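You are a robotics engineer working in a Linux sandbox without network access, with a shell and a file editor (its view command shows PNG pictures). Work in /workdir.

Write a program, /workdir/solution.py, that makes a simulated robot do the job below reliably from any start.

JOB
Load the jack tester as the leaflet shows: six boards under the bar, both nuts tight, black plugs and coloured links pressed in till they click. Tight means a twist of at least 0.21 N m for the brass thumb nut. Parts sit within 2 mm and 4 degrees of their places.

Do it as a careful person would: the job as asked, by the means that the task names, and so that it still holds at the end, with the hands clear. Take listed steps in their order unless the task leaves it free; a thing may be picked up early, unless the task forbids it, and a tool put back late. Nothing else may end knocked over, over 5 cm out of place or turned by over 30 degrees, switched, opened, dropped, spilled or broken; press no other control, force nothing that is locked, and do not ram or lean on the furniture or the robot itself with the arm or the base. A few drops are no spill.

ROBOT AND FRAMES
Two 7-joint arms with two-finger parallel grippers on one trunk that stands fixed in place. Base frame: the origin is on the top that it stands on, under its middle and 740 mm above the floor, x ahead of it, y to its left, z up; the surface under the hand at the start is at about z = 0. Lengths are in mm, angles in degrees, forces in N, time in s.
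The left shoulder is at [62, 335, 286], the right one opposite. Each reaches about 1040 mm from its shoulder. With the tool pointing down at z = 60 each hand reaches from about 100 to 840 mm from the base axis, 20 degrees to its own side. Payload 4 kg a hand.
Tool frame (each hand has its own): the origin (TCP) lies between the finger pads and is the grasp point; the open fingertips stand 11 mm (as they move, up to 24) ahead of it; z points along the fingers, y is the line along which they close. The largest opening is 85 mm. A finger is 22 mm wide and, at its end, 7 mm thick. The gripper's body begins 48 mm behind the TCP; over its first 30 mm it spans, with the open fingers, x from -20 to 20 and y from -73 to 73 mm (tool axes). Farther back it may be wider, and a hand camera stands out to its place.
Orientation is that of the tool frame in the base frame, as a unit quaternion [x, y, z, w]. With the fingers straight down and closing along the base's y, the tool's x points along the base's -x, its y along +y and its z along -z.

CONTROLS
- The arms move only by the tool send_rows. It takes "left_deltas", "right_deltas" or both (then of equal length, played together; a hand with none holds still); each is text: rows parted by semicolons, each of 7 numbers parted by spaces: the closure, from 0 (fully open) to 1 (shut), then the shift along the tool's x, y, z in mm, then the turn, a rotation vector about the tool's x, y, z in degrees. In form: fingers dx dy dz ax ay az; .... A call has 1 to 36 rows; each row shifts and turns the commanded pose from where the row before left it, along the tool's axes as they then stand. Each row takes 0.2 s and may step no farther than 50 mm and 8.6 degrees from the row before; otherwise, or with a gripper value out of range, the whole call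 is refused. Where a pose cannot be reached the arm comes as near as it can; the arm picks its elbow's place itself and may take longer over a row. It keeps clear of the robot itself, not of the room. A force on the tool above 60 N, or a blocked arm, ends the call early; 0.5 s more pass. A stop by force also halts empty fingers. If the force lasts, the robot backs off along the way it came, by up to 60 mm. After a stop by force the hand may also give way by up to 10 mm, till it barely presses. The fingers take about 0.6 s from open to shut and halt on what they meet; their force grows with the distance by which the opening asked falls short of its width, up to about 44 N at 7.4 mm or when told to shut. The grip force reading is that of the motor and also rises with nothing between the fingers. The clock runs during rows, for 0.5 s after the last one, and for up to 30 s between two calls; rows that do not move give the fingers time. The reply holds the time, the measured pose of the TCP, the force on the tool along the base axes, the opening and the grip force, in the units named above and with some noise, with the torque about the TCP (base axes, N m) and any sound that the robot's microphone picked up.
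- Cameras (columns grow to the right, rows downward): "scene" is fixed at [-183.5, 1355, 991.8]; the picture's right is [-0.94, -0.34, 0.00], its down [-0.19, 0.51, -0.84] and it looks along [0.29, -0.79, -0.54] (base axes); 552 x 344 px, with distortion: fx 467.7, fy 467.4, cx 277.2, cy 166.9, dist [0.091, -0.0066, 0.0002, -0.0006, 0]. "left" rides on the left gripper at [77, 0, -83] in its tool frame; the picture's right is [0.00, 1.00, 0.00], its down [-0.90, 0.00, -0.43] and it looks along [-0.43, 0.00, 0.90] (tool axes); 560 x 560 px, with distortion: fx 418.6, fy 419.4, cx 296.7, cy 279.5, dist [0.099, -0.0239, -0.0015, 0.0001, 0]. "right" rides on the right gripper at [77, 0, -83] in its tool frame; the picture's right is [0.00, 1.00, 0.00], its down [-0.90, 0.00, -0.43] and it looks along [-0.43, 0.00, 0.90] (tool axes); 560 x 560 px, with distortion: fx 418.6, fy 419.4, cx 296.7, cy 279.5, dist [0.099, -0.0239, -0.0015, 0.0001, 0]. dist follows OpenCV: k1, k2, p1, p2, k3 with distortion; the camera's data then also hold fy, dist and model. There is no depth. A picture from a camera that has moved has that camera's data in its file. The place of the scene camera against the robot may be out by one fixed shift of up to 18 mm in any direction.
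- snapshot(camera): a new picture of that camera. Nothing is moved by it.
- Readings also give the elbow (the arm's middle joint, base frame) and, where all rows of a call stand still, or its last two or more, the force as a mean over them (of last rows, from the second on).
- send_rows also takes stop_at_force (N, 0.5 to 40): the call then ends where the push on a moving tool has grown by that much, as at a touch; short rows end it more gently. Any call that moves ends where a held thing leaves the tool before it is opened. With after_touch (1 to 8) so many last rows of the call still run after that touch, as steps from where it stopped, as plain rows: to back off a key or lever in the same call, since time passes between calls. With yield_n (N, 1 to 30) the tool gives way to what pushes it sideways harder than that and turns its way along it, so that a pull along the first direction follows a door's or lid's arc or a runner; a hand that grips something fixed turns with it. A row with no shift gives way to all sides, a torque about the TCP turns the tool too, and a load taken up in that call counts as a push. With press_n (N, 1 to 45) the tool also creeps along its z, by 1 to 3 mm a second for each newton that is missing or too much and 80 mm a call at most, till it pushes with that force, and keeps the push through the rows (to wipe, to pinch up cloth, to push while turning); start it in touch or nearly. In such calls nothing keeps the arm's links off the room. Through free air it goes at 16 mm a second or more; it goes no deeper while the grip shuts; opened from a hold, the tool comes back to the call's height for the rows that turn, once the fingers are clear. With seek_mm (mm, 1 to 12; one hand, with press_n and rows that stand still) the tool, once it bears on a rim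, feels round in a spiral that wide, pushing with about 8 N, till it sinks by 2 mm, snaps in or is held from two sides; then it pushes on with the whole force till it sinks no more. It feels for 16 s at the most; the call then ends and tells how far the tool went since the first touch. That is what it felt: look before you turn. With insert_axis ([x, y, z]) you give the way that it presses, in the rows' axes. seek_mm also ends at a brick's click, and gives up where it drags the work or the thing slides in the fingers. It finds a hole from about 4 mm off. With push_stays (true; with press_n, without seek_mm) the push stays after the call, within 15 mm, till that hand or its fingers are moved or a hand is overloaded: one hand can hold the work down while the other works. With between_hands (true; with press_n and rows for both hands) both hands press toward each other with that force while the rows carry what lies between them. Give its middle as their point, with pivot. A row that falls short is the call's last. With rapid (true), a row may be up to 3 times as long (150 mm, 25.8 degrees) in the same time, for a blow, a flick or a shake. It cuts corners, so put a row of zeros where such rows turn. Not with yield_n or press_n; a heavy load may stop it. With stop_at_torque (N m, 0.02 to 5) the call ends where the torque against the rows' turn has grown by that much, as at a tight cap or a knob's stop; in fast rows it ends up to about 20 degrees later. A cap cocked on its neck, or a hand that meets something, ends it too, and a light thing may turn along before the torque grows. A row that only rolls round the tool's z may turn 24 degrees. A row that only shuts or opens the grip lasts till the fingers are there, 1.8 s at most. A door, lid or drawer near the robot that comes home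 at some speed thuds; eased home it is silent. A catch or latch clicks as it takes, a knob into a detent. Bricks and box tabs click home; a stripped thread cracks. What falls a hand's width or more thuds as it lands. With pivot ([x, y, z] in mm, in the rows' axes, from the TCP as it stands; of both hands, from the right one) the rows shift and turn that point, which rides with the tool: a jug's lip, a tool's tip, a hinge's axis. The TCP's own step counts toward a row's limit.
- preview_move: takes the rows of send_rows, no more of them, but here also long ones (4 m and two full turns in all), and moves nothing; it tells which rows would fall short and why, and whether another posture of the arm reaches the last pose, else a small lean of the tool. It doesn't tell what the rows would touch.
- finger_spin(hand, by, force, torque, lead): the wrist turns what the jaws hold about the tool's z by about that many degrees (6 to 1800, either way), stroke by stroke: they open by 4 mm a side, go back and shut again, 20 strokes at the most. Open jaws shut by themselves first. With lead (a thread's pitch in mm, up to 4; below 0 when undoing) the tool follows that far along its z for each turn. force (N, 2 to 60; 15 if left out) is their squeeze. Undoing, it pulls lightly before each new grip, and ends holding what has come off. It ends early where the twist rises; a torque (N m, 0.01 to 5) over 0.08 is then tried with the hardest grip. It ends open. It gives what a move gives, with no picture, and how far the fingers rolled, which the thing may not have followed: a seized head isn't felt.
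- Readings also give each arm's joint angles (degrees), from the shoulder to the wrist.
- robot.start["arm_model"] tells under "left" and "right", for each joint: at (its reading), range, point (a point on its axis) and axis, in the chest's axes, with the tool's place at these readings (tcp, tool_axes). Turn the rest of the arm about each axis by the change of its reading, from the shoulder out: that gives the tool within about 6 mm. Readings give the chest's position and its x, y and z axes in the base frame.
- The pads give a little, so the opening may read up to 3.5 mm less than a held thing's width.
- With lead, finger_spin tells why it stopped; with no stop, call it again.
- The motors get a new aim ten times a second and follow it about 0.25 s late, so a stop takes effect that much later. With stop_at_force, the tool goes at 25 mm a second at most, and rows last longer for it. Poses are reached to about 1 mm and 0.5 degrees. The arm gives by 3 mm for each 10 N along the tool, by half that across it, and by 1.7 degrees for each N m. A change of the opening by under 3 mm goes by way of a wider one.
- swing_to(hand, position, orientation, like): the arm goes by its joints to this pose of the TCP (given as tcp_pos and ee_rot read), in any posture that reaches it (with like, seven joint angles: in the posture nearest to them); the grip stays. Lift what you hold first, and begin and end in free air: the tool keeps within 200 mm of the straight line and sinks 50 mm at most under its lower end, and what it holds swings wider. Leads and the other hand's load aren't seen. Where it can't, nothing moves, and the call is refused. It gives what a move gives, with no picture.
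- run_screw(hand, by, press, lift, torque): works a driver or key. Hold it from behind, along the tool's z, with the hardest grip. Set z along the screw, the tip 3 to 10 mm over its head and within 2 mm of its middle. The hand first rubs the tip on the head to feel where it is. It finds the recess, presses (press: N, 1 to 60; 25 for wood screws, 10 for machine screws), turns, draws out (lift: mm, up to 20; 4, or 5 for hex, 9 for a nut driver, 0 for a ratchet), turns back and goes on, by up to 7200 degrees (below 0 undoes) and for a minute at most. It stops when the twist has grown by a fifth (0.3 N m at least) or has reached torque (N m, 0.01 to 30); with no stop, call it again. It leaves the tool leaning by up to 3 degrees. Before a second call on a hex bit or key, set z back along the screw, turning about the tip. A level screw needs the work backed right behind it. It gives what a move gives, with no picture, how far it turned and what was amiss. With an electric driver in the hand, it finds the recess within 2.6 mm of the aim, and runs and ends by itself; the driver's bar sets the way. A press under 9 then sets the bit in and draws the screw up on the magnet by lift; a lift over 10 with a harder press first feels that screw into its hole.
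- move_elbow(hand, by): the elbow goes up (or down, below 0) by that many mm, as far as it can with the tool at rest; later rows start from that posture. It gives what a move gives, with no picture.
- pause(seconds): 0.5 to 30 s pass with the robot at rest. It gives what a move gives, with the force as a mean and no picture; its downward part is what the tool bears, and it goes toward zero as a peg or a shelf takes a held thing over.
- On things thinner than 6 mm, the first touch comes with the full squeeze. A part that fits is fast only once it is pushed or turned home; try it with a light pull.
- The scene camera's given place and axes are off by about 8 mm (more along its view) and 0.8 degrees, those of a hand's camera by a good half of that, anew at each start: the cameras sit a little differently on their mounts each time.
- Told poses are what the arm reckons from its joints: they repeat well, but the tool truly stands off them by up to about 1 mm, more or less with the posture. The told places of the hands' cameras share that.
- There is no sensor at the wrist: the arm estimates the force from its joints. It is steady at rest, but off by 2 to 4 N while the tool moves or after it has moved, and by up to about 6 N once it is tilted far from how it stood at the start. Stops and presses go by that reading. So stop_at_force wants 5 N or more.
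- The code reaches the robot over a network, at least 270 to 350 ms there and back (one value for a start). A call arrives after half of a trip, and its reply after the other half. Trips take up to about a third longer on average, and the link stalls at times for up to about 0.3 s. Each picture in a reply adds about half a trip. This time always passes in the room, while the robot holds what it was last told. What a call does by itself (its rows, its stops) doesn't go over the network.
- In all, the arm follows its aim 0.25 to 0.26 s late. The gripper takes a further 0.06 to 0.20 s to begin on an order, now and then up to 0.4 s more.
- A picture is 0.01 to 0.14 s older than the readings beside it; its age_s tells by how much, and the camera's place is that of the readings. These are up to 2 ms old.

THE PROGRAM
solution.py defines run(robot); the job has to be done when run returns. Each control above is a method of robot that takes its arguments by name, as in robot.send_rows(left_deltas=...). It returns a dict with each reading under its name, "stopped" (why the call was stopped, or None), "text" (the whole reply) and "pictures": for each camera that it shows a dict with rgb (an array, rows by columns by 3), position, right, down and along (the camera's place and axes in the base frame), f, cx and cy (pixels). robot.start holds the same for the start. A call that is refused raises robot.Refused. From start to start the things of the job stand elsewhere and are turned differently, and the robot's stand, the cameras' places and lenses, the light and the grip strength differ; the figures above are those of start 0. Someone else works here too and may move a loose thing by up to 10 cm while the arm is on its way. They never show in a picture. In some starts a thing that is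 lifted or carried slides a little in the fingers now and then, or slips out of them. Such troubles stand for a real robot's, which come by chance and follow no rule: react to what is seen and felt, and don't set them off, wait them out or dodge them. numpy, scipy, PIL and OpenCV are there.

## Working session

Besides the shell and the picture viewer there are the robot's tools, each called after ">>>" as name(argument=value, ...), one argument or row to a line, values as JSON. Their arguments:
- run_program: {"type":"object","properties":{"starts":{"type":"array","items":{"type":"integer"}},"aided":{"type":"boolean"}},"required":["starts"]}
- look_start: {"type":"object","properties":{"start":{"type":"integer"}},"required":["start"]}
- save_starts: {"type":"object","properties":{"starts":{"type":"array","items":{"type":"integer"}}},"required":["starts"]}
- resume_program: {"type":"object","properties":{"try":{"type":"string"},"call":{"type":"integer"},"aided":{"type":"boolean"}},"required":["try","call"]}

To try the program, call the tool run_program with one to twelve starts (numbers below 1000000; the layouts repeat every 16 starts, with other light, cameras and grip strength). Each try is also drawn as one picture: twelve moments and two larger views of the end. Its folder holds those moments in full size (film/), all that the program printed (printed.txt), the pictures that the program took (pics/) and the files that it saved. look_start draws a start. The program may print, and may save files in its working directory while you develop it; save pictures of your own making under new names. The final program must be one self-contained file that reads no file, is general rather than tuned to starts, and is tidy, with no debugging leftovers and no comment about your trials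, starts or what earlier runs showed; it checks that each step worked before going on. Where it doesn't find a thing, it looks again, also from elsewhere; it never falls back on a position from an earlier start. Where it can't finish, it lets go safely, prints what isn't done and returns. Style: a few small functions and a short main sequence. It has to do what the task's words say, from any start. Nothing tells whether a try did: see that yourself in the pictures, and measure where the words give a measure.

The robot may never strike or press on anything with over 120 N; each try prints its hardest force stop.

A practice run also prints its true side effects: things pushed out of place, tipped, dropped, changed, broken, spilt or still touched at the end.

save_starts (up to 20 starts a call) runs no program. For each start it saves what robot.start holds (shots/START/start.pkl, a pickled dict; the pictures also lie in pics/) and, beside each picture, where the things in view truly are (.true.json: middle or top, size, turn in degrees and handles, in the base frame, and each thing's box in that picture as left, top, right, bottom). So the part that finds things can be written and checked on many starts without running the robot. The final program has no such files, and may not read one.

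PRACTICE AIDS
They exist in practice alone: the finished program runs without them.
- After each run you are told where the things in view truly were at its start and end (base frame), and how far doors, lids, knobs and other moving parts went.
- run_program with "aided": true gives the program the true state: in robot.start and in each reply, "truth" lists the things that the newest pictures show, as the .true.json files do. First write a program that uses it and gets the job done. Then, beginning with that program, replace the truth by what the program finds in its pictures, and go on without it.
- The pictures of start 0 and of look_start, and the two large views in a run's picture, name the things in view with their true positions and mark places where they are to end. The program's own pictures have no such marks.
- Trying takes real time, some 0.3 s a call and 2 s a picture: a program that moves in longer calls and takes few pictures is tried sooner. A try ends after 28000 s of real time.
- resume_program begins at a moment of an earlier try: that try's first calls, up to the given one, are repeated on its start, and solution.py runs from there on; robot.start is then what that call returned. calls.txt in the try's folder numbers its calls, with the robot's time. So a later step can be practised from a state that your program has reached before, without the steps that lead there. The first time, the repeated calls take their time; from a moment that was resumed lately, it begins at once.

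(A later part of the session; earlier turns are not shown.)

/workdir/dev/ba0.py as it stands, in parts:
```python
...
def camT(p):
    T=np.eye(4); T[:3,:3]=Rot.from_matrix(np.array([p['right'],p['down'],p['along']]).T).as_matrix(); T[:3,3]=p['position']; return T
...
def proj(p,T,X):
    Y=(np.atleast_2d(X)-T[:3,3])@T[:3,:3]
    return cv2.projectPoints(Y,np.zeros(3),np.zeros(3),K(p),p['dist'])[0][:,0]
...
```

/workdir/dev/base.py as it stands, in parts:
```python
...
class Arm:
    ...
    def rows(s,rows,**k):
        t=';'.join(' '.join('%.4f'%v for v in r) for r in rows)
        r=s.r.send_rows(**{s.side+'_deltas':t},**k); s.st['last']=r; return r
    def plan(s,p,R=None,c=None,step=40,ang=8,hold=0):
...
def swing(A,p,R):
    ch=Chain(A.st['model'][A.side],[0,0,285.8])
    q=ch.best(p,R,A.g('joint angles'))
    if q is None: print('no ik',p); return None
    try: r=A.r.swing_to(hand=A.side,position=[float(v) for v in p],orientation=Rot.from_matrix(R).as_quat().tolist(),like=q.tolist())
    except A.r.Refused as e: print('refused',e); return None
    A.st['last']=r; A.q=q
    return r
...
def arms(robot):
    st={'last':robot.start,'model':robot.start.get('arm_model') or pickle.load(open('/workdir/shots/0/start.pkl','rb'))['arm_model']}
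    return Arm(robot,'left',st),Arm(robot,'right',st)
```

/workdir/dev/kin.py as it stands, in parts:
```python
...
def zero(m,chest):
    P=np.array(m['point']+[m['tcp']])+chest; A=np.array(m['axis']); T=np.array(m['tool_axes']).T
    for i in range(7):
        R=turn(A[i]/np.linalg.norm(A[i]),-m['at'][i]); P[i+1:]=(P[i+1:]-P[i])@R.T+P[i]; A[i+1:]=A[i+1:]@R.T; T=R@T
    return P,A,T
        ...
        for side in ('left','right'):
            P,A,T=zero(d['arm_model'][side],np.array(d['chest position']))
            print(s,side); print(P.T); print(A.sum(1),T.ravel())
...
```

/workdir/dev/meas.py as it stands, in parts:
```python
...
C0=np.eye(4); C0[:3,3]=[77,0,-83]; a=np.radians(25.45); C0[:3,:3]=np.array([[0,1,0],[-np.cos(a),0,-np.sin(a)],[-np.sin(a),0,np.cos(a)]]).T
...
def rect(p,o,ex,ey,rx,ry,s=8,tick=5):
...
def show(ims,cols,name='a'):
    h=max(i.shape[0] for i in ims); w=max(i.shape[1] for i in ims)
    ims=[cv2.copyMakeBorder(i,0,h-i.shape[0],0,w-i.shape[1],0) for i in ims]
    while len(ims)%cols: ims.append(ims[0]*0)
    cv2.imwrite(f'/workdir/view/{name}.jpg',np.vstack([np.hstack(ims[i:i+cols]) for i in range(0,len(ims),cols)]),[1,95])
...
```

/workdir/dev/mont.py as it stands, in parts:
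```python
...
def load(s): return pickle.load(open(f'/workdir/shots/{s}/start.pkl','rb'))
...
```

View /workdir/view/a.jpg

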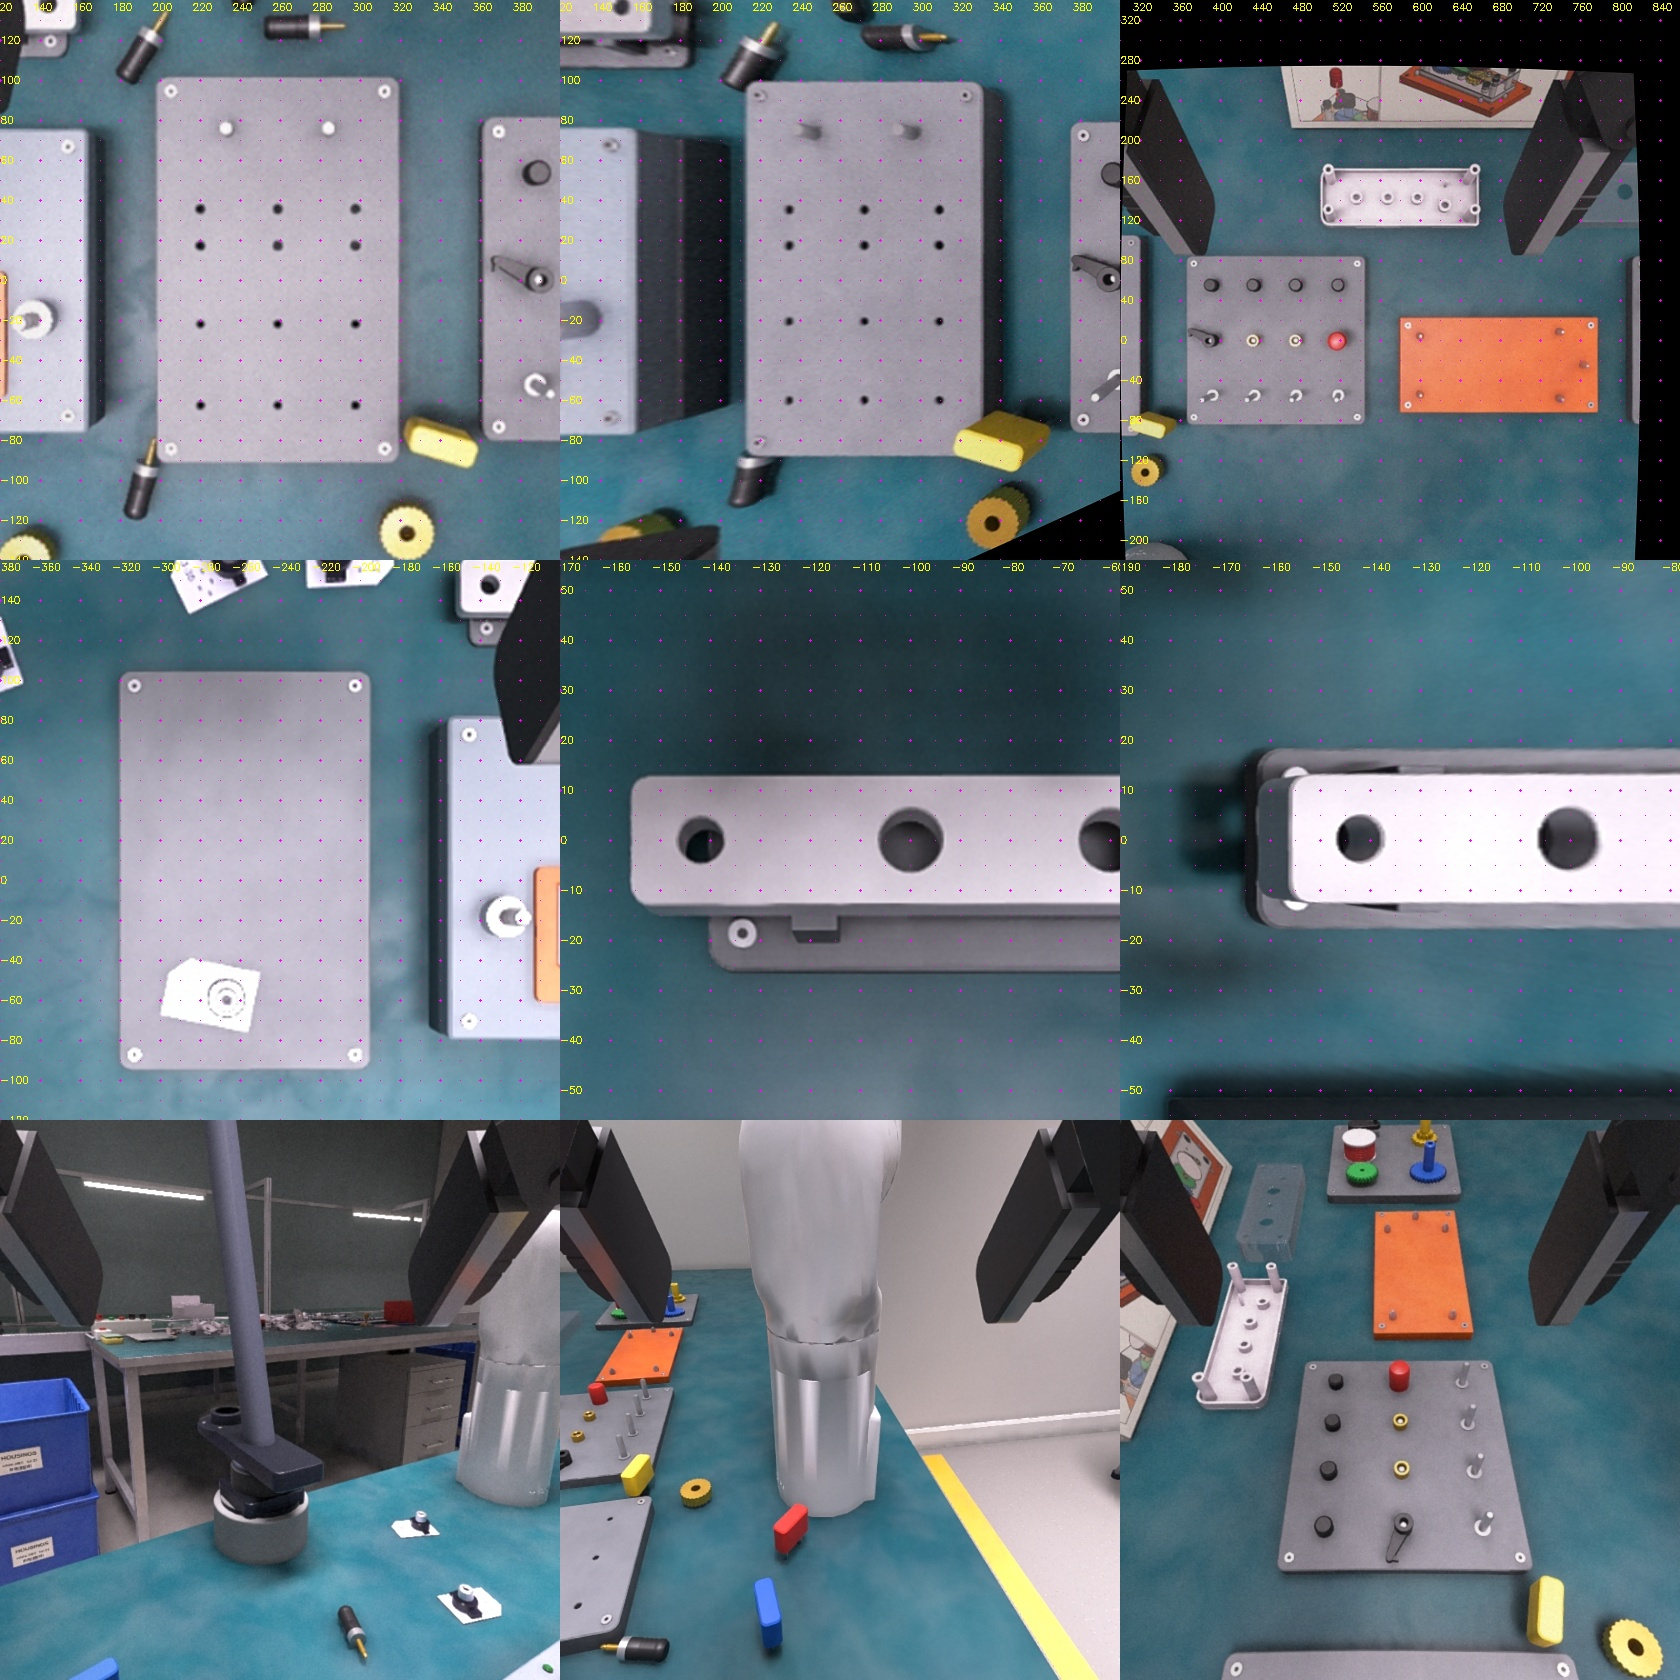

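View /workdir/view/b.jpg

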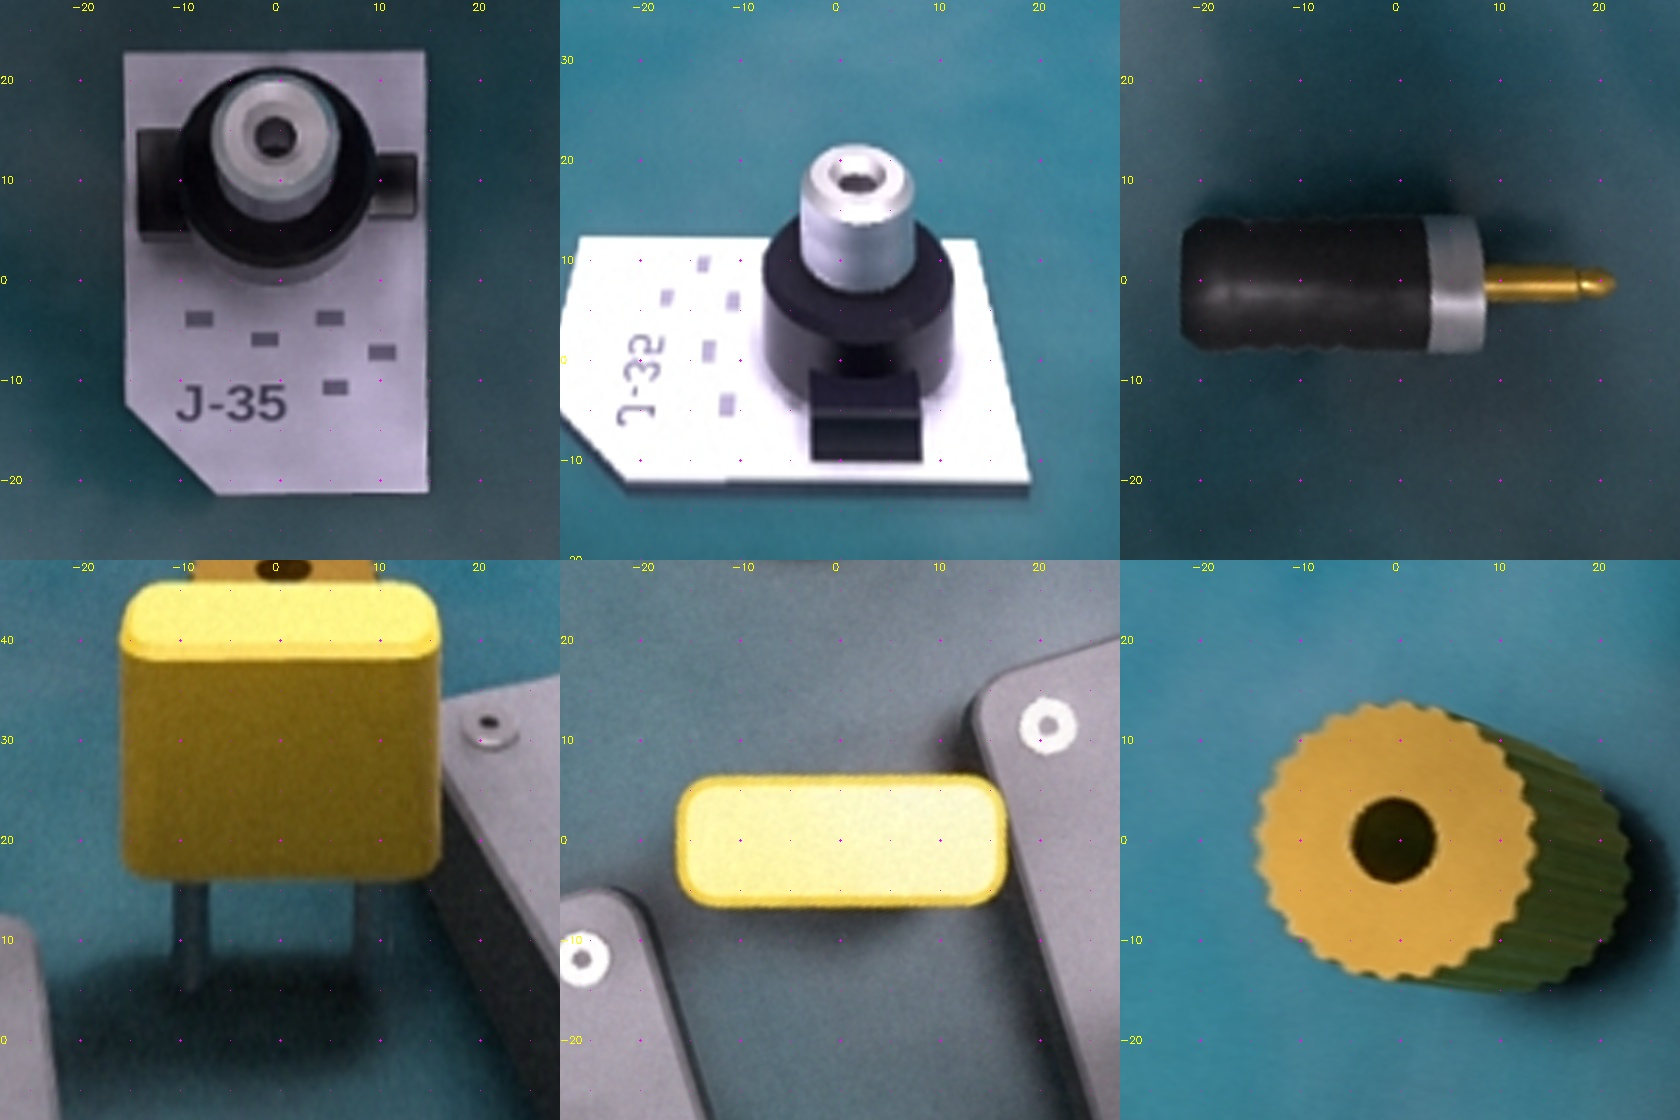

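```bash
cd /workdir
mkdir -p dev/src; cat > dev/build.sh <<'E'
#!/bin/bash
# build.sh [extra ...]: core.py = the sources; solution.py = the sources + extras
cd /workdir; python3 - "$@" <<'P'
import glob,sys
s='\n\n\n'.join(open(f).read().strip('\n') for f in sorted(glob.glob('dev/src/*.py')))+'\n'
open('dev/core.py','w').write(s)
for f in sys.argv[1:]: s+='\n\n'+open(f).read()
compile(s,'solution.py','exec'); open('solution.py','w').write(s)
P
E
chmod +x dev/build.sh
cat > dev/src/10_geometry.py <<'E'
"""Load the jack tester: six boards, the clamp bar, two thumb nuts, six test plugs, three links.

The hand cameras are calibrated on the tester. Parts are found by fitting their shapes to the
pictures, and every grip is planned against a model of the bench. Lengths are in mm, angles in
degrees, forces in N. A frame is a 4 x 4 matrix; most helpers also take stacks of frames.
"""
from dataclasses import dataclass, field
from functools import lru_cache
from itertools import product

import cv2
import numpy as np
from numpy.linalg import inv, norm
from scipy.spatial import ConvexHull
from scipy.spatial.transform import Rotation

X, Y, Z = np.eye(3)


class Setback(Exception):
    """A step did not work out."""


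# ---------------------------------------------------------------- geometry

def frame(at=(0, 0, 0), turn=(0, 0, 0)):
    """The frame at a place, turned by a rotation vector."""
    at, turn = np.broadcast_arrays(np.asarray(at, float), np.asarray(turn, float))
    T = np.tile(np.eye(4), at.shape[:-1] + (1, 1))
    axes = Rotation.from_rotvec(np.radians(turn).reshape(-1, 3)).as_matrix()
    T[..., :3, :3], T[..., :3, 3] = axes.reshape(at.shape + (3,)), at
    return T


def turned(axis, angle):
    return frame(turn=np.multiply.outer(angle, axis))


def moved(T, shift=(0, 0, 0), turn=(0, 0, 0)):
    """T shifted, and turned about its own origin, along the outer axes."""
    return frame(T[..., :3, 3] + shift, turn) @ frame(-T[..., :3, 3]) @ T


def offset(A, B):
    """The shift and the turn that take A to B, as moved() wants them."""
    turn = Rotation.from_matrix(B[:3, :3] @ A[:3, :3].T).as_rotvec(degrees=True)
    return B[:3, 3] - A[:3, 3], turn


def combined(*stacks):
    """Every product of one frame from each stack."""
    result = np.eye(4)[None]
    for stack in stacks:
        result = (result[:, None] @ np.reshape(stack, (-1, 4, 4))).reshape(-1, 4, 4)
    return result


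def carry(T, points):
    """Points given in the frame T, in outer coordinates."""
    return points @ np.swapaxes(T[..., :3, :3], -1, -2) + T[..., None, :3, 3]


def unit(vector):
    return vector / np.maximum(norm(vector, axis=-1, keepdims=True), 1e-9)


def angle_between(a, b):
    return np.degrees(np.arccos(np.clip(np.sum(unit(a) * unit(b), -1), -1, 1)))


class Solid:
    """A convex body of one colour."""

    def __init__(self, points, colour=None, planes=None):
        self.points, self.colour = np.asarray(points, float), colour
        if planes is None:
            planes = np.unique(ConvexHull(self.points).equations.round(5), axis=0)
        self.planes = planes
        self.low, self.high = self.points.min(0), self.points.max(0)

    def at(self, T):
        return Solid(carry(T, self.points), self.colour, self.planes @ inv(T))

    def distance(self, points):
        return (points @ self.planes[:, :3].T + self.planes[:, 3]).max(-1)


def placed(solids, T):
    return [solid.at(T) for solid in solids]


def prism(corners, z, colour=None):
    return Solid([(x, y, height) for x, y in corners for height in z], colour)


def box(x, y, z, colour=None):
    return prism(product(x, y), z, colour)


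def circle(x, y, radius, corners=20):
    angles = np.arange(corners) * 2 * np.pi / corners
    return np.c_[x + radius * np.cos(angles), y + radius * np.sin(angles)]


def rounded_box(x, y, radius, z, colour=None):
    middles = product((x[0] + radius, x[1] - radius), (y[0] + radius, y[1] - radius))
    return prism(np.vstack([circle(*middle, radius, 12) for middle in middles]), z, colour)


def lathed(x, y, profile, colour=None):
    """An upright round body from (radius, height) pairs."""
    corners = 20 if max(profile)[0] > 3 else 12
    return Solid([(*p, z) for radius, z in profile for p in circle(x, y, radius, corners)], colour)


def post(x, y, radius, z, colour=None):
    return lathed(x, y, [(radius, height) for height in z], colour)


def capsule(a, b, radius):
    ball = 1.08 * radius * unit(np.array([p for p in product((-1, 0, 1), repeat=3) if any(p)]))
    return Solid(np.vstack([ball + a, ball + b]))


def lattice(x, y, z, step):
    """Points that cover the faces of a box."""
    ticks = [np.linspace(a, b, int(np.ceil(abs(b - a) / step)) + 1) for a, b in (x, y, z)]
    points = np.array(list(product(*ticks)))
    return points[((points == points[0]) | (points == points[-1])).any(1)]


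def clearance(points, solids, radii=0.0, enough=20.0):
    """For each set of points (or balls) the gap to the nearest solid, at most `enough`."""
    flat = points.reshape(-1, 3)
    radii = np.broadcast_to(radii, points.shape[:-1]).ravel()
    gaps = np.full(len(flat), float(enough))
    if len(flat):
        reach = radii + enough
        low, high = (flat - reach[:, None]).T.copy(), (flat + reach[:, None]).T.copy()
        least, most = low.min(1), high.max(1)
        for solid in solids:
            if (solid.low > most).any() or (solid.high < least).any():
                continue
            near = np.flatnonzero((low[2] < solid.high[2]) & (low[1] < solid.high[1]) & (high[1] > solid.low[1]))
            near = near[(low[0, near] < solid.high[0]) & (high[0, near] > solid.low[0])]
            gaps[near] = np.minimum(gaps[near], solid.distance(flat[near]) - radii[near])
    return gaps.reshape(points.shape[:-1]).min(-1)


def first_hits(eye, points, solids):
    """Where each ray from the eye enters each solid: 1 is at its point, inf is a miss."""
    planes = np.vstack([solid.planes for solid in solids]).astype(np.float32)
    starts = np.cumsum([0] + [len(solid.planes) for solid in solids[:-1]])
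    rate = planes[:, :3] @ (points - eye).T.astype(np.float32)
    rate[rate == 0] = 1e-9
    cut = -(planes[:, :3] @ eye + planes[:, 3]).astype(np.float32)[:, None] / rate
    ends = list(starts[1:]) + [len(planes)]
    entering, leaving = np.where(rate < 0, cut, 0), np.where(rate > 0, cut, np.inf)
    enter = np.array([entering[a:b].max(0) for a, b in zip(starts, ends)])
    leave = np.array([leaving[a:b].min(0) for a, b in zip(starts, ends)])
    return np.where(enter < leave, enter, np.inf).T
E
cat > dev/src/20_models.py <<'E'
# ---------------------------------------------------------------- shapes of the parts and the station
# The tester's frame lies on the bench under its middle, with x toward the link sockets.

DECK = 36.0
JACK_X, JACK_YS, STUD_YS = -18.0, (100, 60, 20, -20, -60, -100), (142, -142)
SOCKET_X, SOCKET_YS = 45.0, {"blue": -90, "yellow": 0, "red": 90}
STUD_TOP, THREAD_PITCH = 65.0, 1.25


def board_shape():
    return [prism([(-6, -22), (15, -22), (15, 22), (-15, 22), (-15, -13)], (0, 1.4)),
            prism([(-6, -22), (15, -22), (15, 22), (-15, 22), (-15, -13)], (1.4, 1.6), "white"),
            post(0, 7, 9, (1.6, 10), "black"),
            box((-13.3, -8), (2, 12), (1.6, 6.5), "black"),
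            box((8, 13.3), (4, 10), (1.6, 5.5), "black"),
            lathed(0, 7, [(5.5, 10), (5.5, 18), (4.5, 19)], "steel"),
            post(0, 7, 1.9, (18.0, 18.1), "hole")]


def bar_shape():
    holes = [(x, 6.3) for x in JACK_YS] + [(x, 4.6) for x in STUD_YS]
    return [rounded_box((-156, 156), (-13, 13), 3, (-3.8, 3.8))] + [
        solid for side in (1, -1) for solid in
        [rounded_box((-156, 156), (-13, 13), 3, (3.8 * side, 4 * side), "steel")]
        + [post(x, 0, radius, (4 * side, 4.05 * side), "hole") for x, radius in holes]]


def nut_shape():
    return [post(0, 0, 13.7, (-7.5, 7.5), "brass")] + [
        post(0, 0, 4.2, (7.5 * side, 7.55 * side), "hole") for side in (1, -1)]


def plug_shape():
    return [lathed(0, 0, [(6.5, -3), (6.5, 20), (5.3, 21.5)], "black"),
            post(0, 0, 6.5, (-8, -3), "steel"),
            lathed(0, 0, [(0.7, -21.5), (1.75, -19.5), (1.75, -8)], "brass")]


def link_shape(colour):
    return [rounded_box((-16.5, 16.5), (-6.5, 6.5), 4, (-4.5, 19.3), colour)] + [
        lathed(x, 0, [(1.2, -19.5), (2, -18), (2, -4.5)], "pin") for x in (-9.5, 9.5)]


def nest_shape():
    """The orange frame with its pockets, and the sockets: what the tester is located by."""
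    z = (DECK, DECK + 3)
    ribs = [(-127, -115.4), (115.4, 127)] + [(y + 15.4, y + 24.6) for y in JACK_YS[1:]]
    solids = [box(x, (-127, 127), z, "orange") for x in ((-56, -47.4), (-2.6, 6))]
    solids += [box((-50, 0), y, z, "orange") for y in ribs]
    solids += [prism([(-49, y + 4.6), (-49, y + 17), (-36.6, y + 17)], z, "orange") for y in JACK_YS]
    return solids + [post(SOCKET_X, y + side, 7.4, (DECK, DECK + 2), colour)
                     for colour, y in SOCKET_YS.items() for side in (-9.5, 9.5)]


def fixture_shapes():
    """The tester and the holders that are screwed down round it."""
    solids = [box((-75, 75), (-160, 160), (0, DECK)),
              box((-94, 104), (195, 320), (0, 6)),
              box((-94, 104), (-323, -198), (0, 17)),
              box((117, 163), (-147, 147), (0, 5)),
              box((-84, 84), (-546, -367), (0, 12))]
    solids += [box((123, 157), (y - 5, y + 5), (5, 17)) for y in (-121, 121)]
    solids += [post(77, y, 3.5, (17, 26)) for y in (-234, -286)]
    for y in STUD_YS:
        solids += [post(JACK_X, y, 9, (DECK, DECK + 10)), post(JACK_X, y, 4, (DECK + 10, STUD_TOP))]
    return solids


def neighbour_shapes():
    """The leaflets and the next kit on the bench, all to be left alone."""
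    solids = [Solid([(x + dx, side, z) for side in y for dx, z in ((0, 0), (155, 270), (175, 270), (175, 0))])
              for x, y in ((222, (-220, 182)), (208, (-900, -460)))]
    solids += [post(x, y, 8, (12, top)) for x, top in ((55, 22), (0, 22), (-55, 38))
               for y in (-392, -434, -476, -518)]
    return solids + [box((-4, 14), (-392, -366), (12, 24)), post(0, -518, 10, (12, 36)),
                     box((112, 178), (-664, -496), (0, 36)), box((-74, 26), (-782, -576), (0, 24)),
                     box((-90, 180), (-1050, -690), (0, 60))]


BENCH = box((-900, 1500), (-2000, 2000), (-50, 0))
MAST = [post(0, 0, 48, (0, 62)), box((-130, 62), (-28, 28), (55, 92)), capsule((0, 0, 90), (-90, 0, 900), 26)]
E
cat > dev/src/30_arm.py <<'E'
# ---------------------------------------------------------------- the arms

OPEN = 85.0
CAMERA = frame((77, 0, -83), (0, -25.45, 0)) @ turned(Z, 90)
SWIVELS = np.repeat([0, -25, 25, -50, 50, -80, 80], 2)
FLIPS = np.tile([1, -1], len(SWIVELS) // 2)


def tip_reach(gap):
    """How far the fingertips stand ahead of the TCP at an opening."""
    return np.sqrt(57.15 ** 2 - (gap / 2 - 6) ** 2) - 32.9


def closure(gap):
    return float(np.interp(gap, (0, 8.4, 17.2, 30, 42, 64.4, 85), (1, 0.9, 0.8, 0.65, 0.5, 0.25, 0)))


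def finger_boxes(gap):
    """Pad, backing and knuckle of each finger as (x, y, z) ranges in the tool frame."""
    half, tip = gap / 2, tip_reach(gap)
    one = [((-11, 11), (half, half + 7), (tip - 38, tip)),
           ((-8, 8), (half + 7, half + 13.5), (tip - 38, tip - 4)),
           ((-19, 19), (half, half + 13), (tip - 52, tip - 38)),
           ((-14, 14), (half + 13, half + 31), (tip - 54, tip - 42))]
    return [(x, (side * y[0], side * y[1]), z) for side in (1, -1) for x, y, z in one]


@lru_cache(maxsize=None)
def finger_solids(gap):
    half, tip = gap / 2, tip_reach(gap)
    linkage = [(half, tip - 45), (half + 32, tip - 45), (68, -70), (66, -92), (6, -92)]
    return [box(*ranges) for ranges in finger_boxes(gap)] + [
        Solid([(x, side * y, z) for x in (-20, 20) for y, z in linkage]) for side in (1, -1)]


@lru_cache(maxsize=None)
def hand_balls(gap):
    """Middles and radii of balls that cover the gripper and its camera."""
    fingers = np.vstack([lattice(*ranges, 7.5 if n % 4 < 2 else 13) for n, ranges in enumerate(finger_boxes(gap))])
    groups = [(fingers, 0),
              (lattice((-9, 9), (-56 - gap / 10, 56 + gap / 10), (-80, -59), 19), 13),
              (lattice((72, 91), (-7, 7), (-106, -91), 20), 13),
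              (lattice((-48, -38), (-14, 14), (-110, -91), 20), 13),
              (lattice((50, 72), (-36, 36), (-156, -154), 24), 20),
              (np.outer((-118, -145, -175), Z), 43)]
    return (np.vstack([points for points, _ in groups]),
            np.concatenate([np.full(len(points), float(radius)) for points, radius in groups]))


def hand_clearance(tools, gap, solids, enough=20.0):
    points, radii = hand_balls(round(gap))
    return clearance(carry(tools, points), solids, radii, enough)


def plane_turn(angle, i, j):
    """Rotation matrices that turn axis i toward axis j by angles in radians."""
    R = np.tile(np.eye(3), np.shape(angle) + (1, 1))
    R[..., i, i] = R[..., j, j] = np.cos(angle)
    R[..., j, i] = np.sin(angle)
    R[..., i, j] = -R[..., j, i]
    return R


def roll_and_bend(roll, bend):
    return plane_turn(roll, 0, 1) @ plane_turn(bend, 2, 0)


class Chain:
    """Kinematics of one arm, whose joints roll and bend in turn."""
    RADII = np.array([52, 52, 52, 55, 48, 46, 46, 48, 45, 44])

    def __init__(self, model, chest):
        points = np.array(model["point"] + [model["tcp"]]) + chest
        axes, tool = unit(np.array(model["axis"])), np.array(model["tool_axes"]).T
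        for n, reading in enumerate(model["at"]):
            back = turned(axes[n], -reading)[:3, :3]
            points[n + 1:] = (points[n + 1:] - points[n]) @ back.T + points[n]
            axes[n + 1:], tool = axes[n + 1:] @ back.T, back @ tool
        self.signs, self.limits, self.tool_axes = np.sign(axes.sum(1)), np.array(model["range"]), tool.round()
        self.shoulder = np.r_[points[0, :2], points[1, 2]]
        self.upper = np.array([0, points[2, 1] - points[0, 1], points[3, 2] - points[1, 2]])
        self.fore = np.array([0, points[5, 1] - points[2, 1], points[5, 2] - points[3, 2]])
        self.hand = points[7, 2] - points[5, 2]

    def forward(self, joints):
        """The tool frame, the elbow and the wrist."""
        t = np.moveaxis(np.radians(joints * self.signs), -1, 0)
        upper = roll_and_bend(t[0], t[1])
        fore = upper @ roll_and_bend(t[2], t[3])
        elbow = self.shoulder + upper @ self.upper
        wrist = elbow + fore @ self.fore
        tool = np.tile(np.eye(4), t.shape[1:] + (1, 1))
        tool[..., :3, :3] = fore @ roll_and_bend(t[4], t[5]) @ plane_turn(t[6], 0, 1) @ self.tool_axes
        tool[..., :3, 3] = wrist + tool[..., :3, 2] * self.hand
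        return tool, elbow, wrist

    def inverse(self, tool, swivel=SWIVELS, flip=FLIPS):
        """Joint angles for each swivel of the upper arm and flip of the wrist; NaN out of reach."""
        tool = tool[..., None, :, :]
        w = tool[..., :3, 3] - tool[..., :3, 2] * self.hand - self.shoulder
        (_, ay, az), (_, by, bz) = self.upper, self.fore
        t3 = np.radians(swivel) * self.signs[2]
        cos3, sin3 = np.cos(t3), np.sin(t3)
        rest = (np.sum(w * w, -1) - self.upper @ self.upper - self.fore @ self.fore) / 2 - ay * by * cos3
        with np.errstate(invalid="ignore"):
            t4 = np.arctan2(ay * sin3, az) + np.arccos(rest / (bz * np.hypot(az, ay * sin3)))
            vx, vy = bz * np.sin(t4) * cos3 - by * sin3, ay + by * cos3 + bz * np.sin(t4) * sin3
            out = np.sqrt(w[..., 0] ** 2 + w[..., 1] ** 2 - vy ** 2)
        t2 = np.arctan2(out, w[..., 2]) - np.arctan2(vx, az + bz * np.cos(t4))
        t1 = np.arctan2(w[..., 1], w[..., 0]) - np.arctan2(vy, out)
        t3 = np.broadcast_to(t3, t4.shape)
        M = np.swapaxes(roll_and_bend(t1, t2) @ roll_and_bend(t3, t4), -1, -2) @ tool[..., :3, :3] @ self.tool_axes.T
        t5 = np.arctan2(flip * M[..., 1, 2], flip * M[..., 0, 2])
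        t6 = flip * np.arccos(np.clip(M[..., 2, 2], -1, 1))
        t7 = np.arctan2(flip * M[..., 2, 1], -flip * M[..., 2, 0])
        return (np.degrees(np.stack([t1, t2, t3, t4, t5, t6, t7], -1)) * self.signs + 180) % 360 - 180

    def like(self, joints, tool):
        """Joint angles for another tool frame in the same kind of posture."""
        flip = 1 if joints[5] * self.signs[5] >= 0 else -1
        return self.inverse(tool, joints[2:3], np.array([flip]))[..., 0, :]

    def strain(self, joints):
        """A cost for awkward postures, infinite beyond the joints' ranges."""
        room = np.nan_to_num(np.minimum(joints - self.limits[:, 0], self.limits[:, 1] - joints), nan=-1)
        cost = np.maximum(0, 1 - room / (15, 15, 15, 6, 20, 12, 20)).sum(-1) * 2 + np.abs(joints[..., 2]) / 60
        cost += np.maximum(0, 1 - np.abs(joints[..., 5]) / 15) + np.maximum(0, 3 - joints[..., 3] / 12)
        return np.where(room.min(-1) > 1, cost, np.inf)

    def stroke_strain(self, start, end):
        """Postures at the start of a short straight stroke, and the cost of making it in each."""
        first, last = self.inverse(start), self.inverse(end)
        jump = np.nan_to_num(np.abs(first - last).max(-1))
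        cost = np.maximum(self.strain(first), self.strain(last)) + jump / 60
        return first, np.where(jump < 70, cost, np.inf)

    def balls(self, joints):
        """Middles of balls, with RADII, that cover the arm from mid upper arm to the gripper."""
        tool, elbow, wrist = self.forward(joints)
        middles = [self.shoulder + (elbow - self.shoulder) * k for k in (0.4, 0.6, 0.8, 1)]
        middles += [elbow + (wrist - elbow) * k for k in (0.25, 0.5, 0.75, 1)]
        return np.stack(middles + [wrist + tool[..., :3, 2] * k for k in (50, 100)], -2)


def rows_along(path, grip):
    """Rows that lead from each frame of a path to the next."""
    steps = inv(path[:-1]) @ path[1:]
    turns = Rotation.from_matrix(steps[:, :3, :3]).as_rotvec(degrees=True)
    return np.c_[np.full(len(steps), grip), steps[:, :3, 3], turns]


def straight(start, end, step):
    shift, turn = offset(start, end)
    count = int(max(norm(shift) / step, norm(turn) / 8.4)) + 1
    share = np.linspace(0, 1, count + 1)[:, None]
    return moved(start, share * shift, share * turn)


class Arm:
    """One arm with its gripper and camera."""

    def __init__(self, robot, side, readings):
        self.robot, self.side, self.readings = robot, side, readings
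        self.chain = Chain(robot.start["arm_model"][side], robot.start["chest position"])
        x, y, z = self.chain.shoulder
        self.column = [post(x, y, 48, (0, 170)), box((x - 58, x), (y - 25, y + 25), (0, 100)),
                       capsule((x, y, 220), (x, y, z), 66)]
        self.parked = np.array([np.sign(y) * 90, -10, 0, 95, 0, 95, 0]) * self.chain.signs
        self.mount = CAMERA
        self.grip = 0.0
        self.load = None

    def read(self, name):
        return np.array(self.readings[f"{self.side}_{name}"], float)

    @property
    def tool(self):
        return frame(self.read("tcp_pos"), Rotation.from_quat(self.read("ee_rot")).as_rotvec(degrees=True))

    @property
    def joints(self):
        return self.read("joint angles")

    @property
    def gap(self):
        return float(np.clip(self.read("finger_gap"), 0, OPEN))

    def solids(self, joints):
        tool, elbow, wrist = self.chain.forward(joints)
        return [capsule(self.chain.shoulder, elbow, 58), capsule(elbow, wrist, 56),
                capsule(wrist, tool[:3, 3] - 100 * tool[:3, 2], 48),
                box((-58, 102), (-48, 48), (-170, -80)).at(tool), box((-21, 21), (-75, 75), (-95, 25)).at(tool)]

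    def call(self, control, **arguments):
        try:
            reply = getattr(self.robot, control)(**arguments)
        except self.robot.Refused as refusal:
            raise Setback(f"{control} was refused: {refusal}") from refusal
        self.readings.update(reply)
        return reply

    def play(self, rows, **options):
        for first in range(0, len(rows), 36):
            text = "; ".join(" ".join(f"{value:.4f}" for value in row) for row in rows[first:first + 36])
            reply = self.call("send_rows", **{f"{self.side}_deltas": text}, **options)
            if reply["stopped"]:
                break
        return reply

    def still(self, count):
        return np.tile([self.grip, 0, 0, 0, 0, 0, 0], (count, 1))

    def glide(self, *goals, step=30.0, settle=1, **options):
        """Go straight from frame to frame."""
        starts = (self.tool,) + goals[:-1]
        rows = [rows_along(straight(a, b, step), self.grip) for a, b in zip(starts, goals)]
        return self.play(np.vstack(rows + [self.still(settle)]), **options)

    def set_gap(self, gap):
        self.grip = closure(gap)
        return self.play(self.still(1))

    def follow(self, path):
        """Lead the tool along a path of joint angles and end in the path's last posture."""
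        tools = self.chain.forward(path)[0]
        marks = [0]
        for n in range(1, len(tools) - 1):
            shift, turn = offset(tools[marks[-1]], tools[n + 1])
            if norm(shift) > (30 if self.load else 45) or norm(turn) > 8.2:
                marks.append(n)
        self.glide(*tools[marks[1:]], tools[-1], step=49)
        shift, turn = offset(self.tool, tools[-1])
        return norm(shift) < 6 and norm(turn) < 2 and np.abs(self.joints - path[-1]).max() < 25

    def swing(self, joints):
        tool = self.chain.forward(joints)[0]
        return self.call("swing_to", hand=self.side, position=tool[:3, 3].tolist(), like=joints.tolist(),
                         orientation=Rotation.from_matrix(tool[:3, :3]).as_quat().tolist())
E
cat > dev/t_mast.py <<'E'
from core import *
import pickle
from ba0 import camT,proj
from meas import get,show
def draw(p,T,solids,sc=1):
    im=cv2.resize(p['rgb'][:,:,::-1],None,fx=sc,fy=sc,interpolation=cv2.INTER_CUBIC).copy()
    for s in solids:
        if (((s.points-T[:3,3])@T[:3,2])<50).any(): continue
        uv=proj(p,T,s.points)
        if np.abs(uv).max()>3000: continue
        cv2.polylines(im,[(cv2.convexHull(uv.astype(np.float32))*sc*16+(sc-1)*8).astype(np.int32)],True,(0,255,0),1,cv2.LINE_AA,4)
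    return im
W=placed(fixture_shapes()+neighbour_shapes(),frame((315,-5,0)))+MAST+[post(60,y,48,(0,170)) for y in(330,-330)]
ims=[]
for s in (1,5,6,3):
    p=pickle.load(open(f'/workdir/shots/{s}/start.pkl','rb'))['pictures']['scene']; ims.append(draw(p,camT(p),W,1.5))
show(ims,2)
E
dev/build.sh; cd dev; python3 t_mast.py; python3 -c "
from core import *
from meas import C0
print(np.abs(C0-CAMERA).max())"
```

```text
2.220446049250313e-16
```

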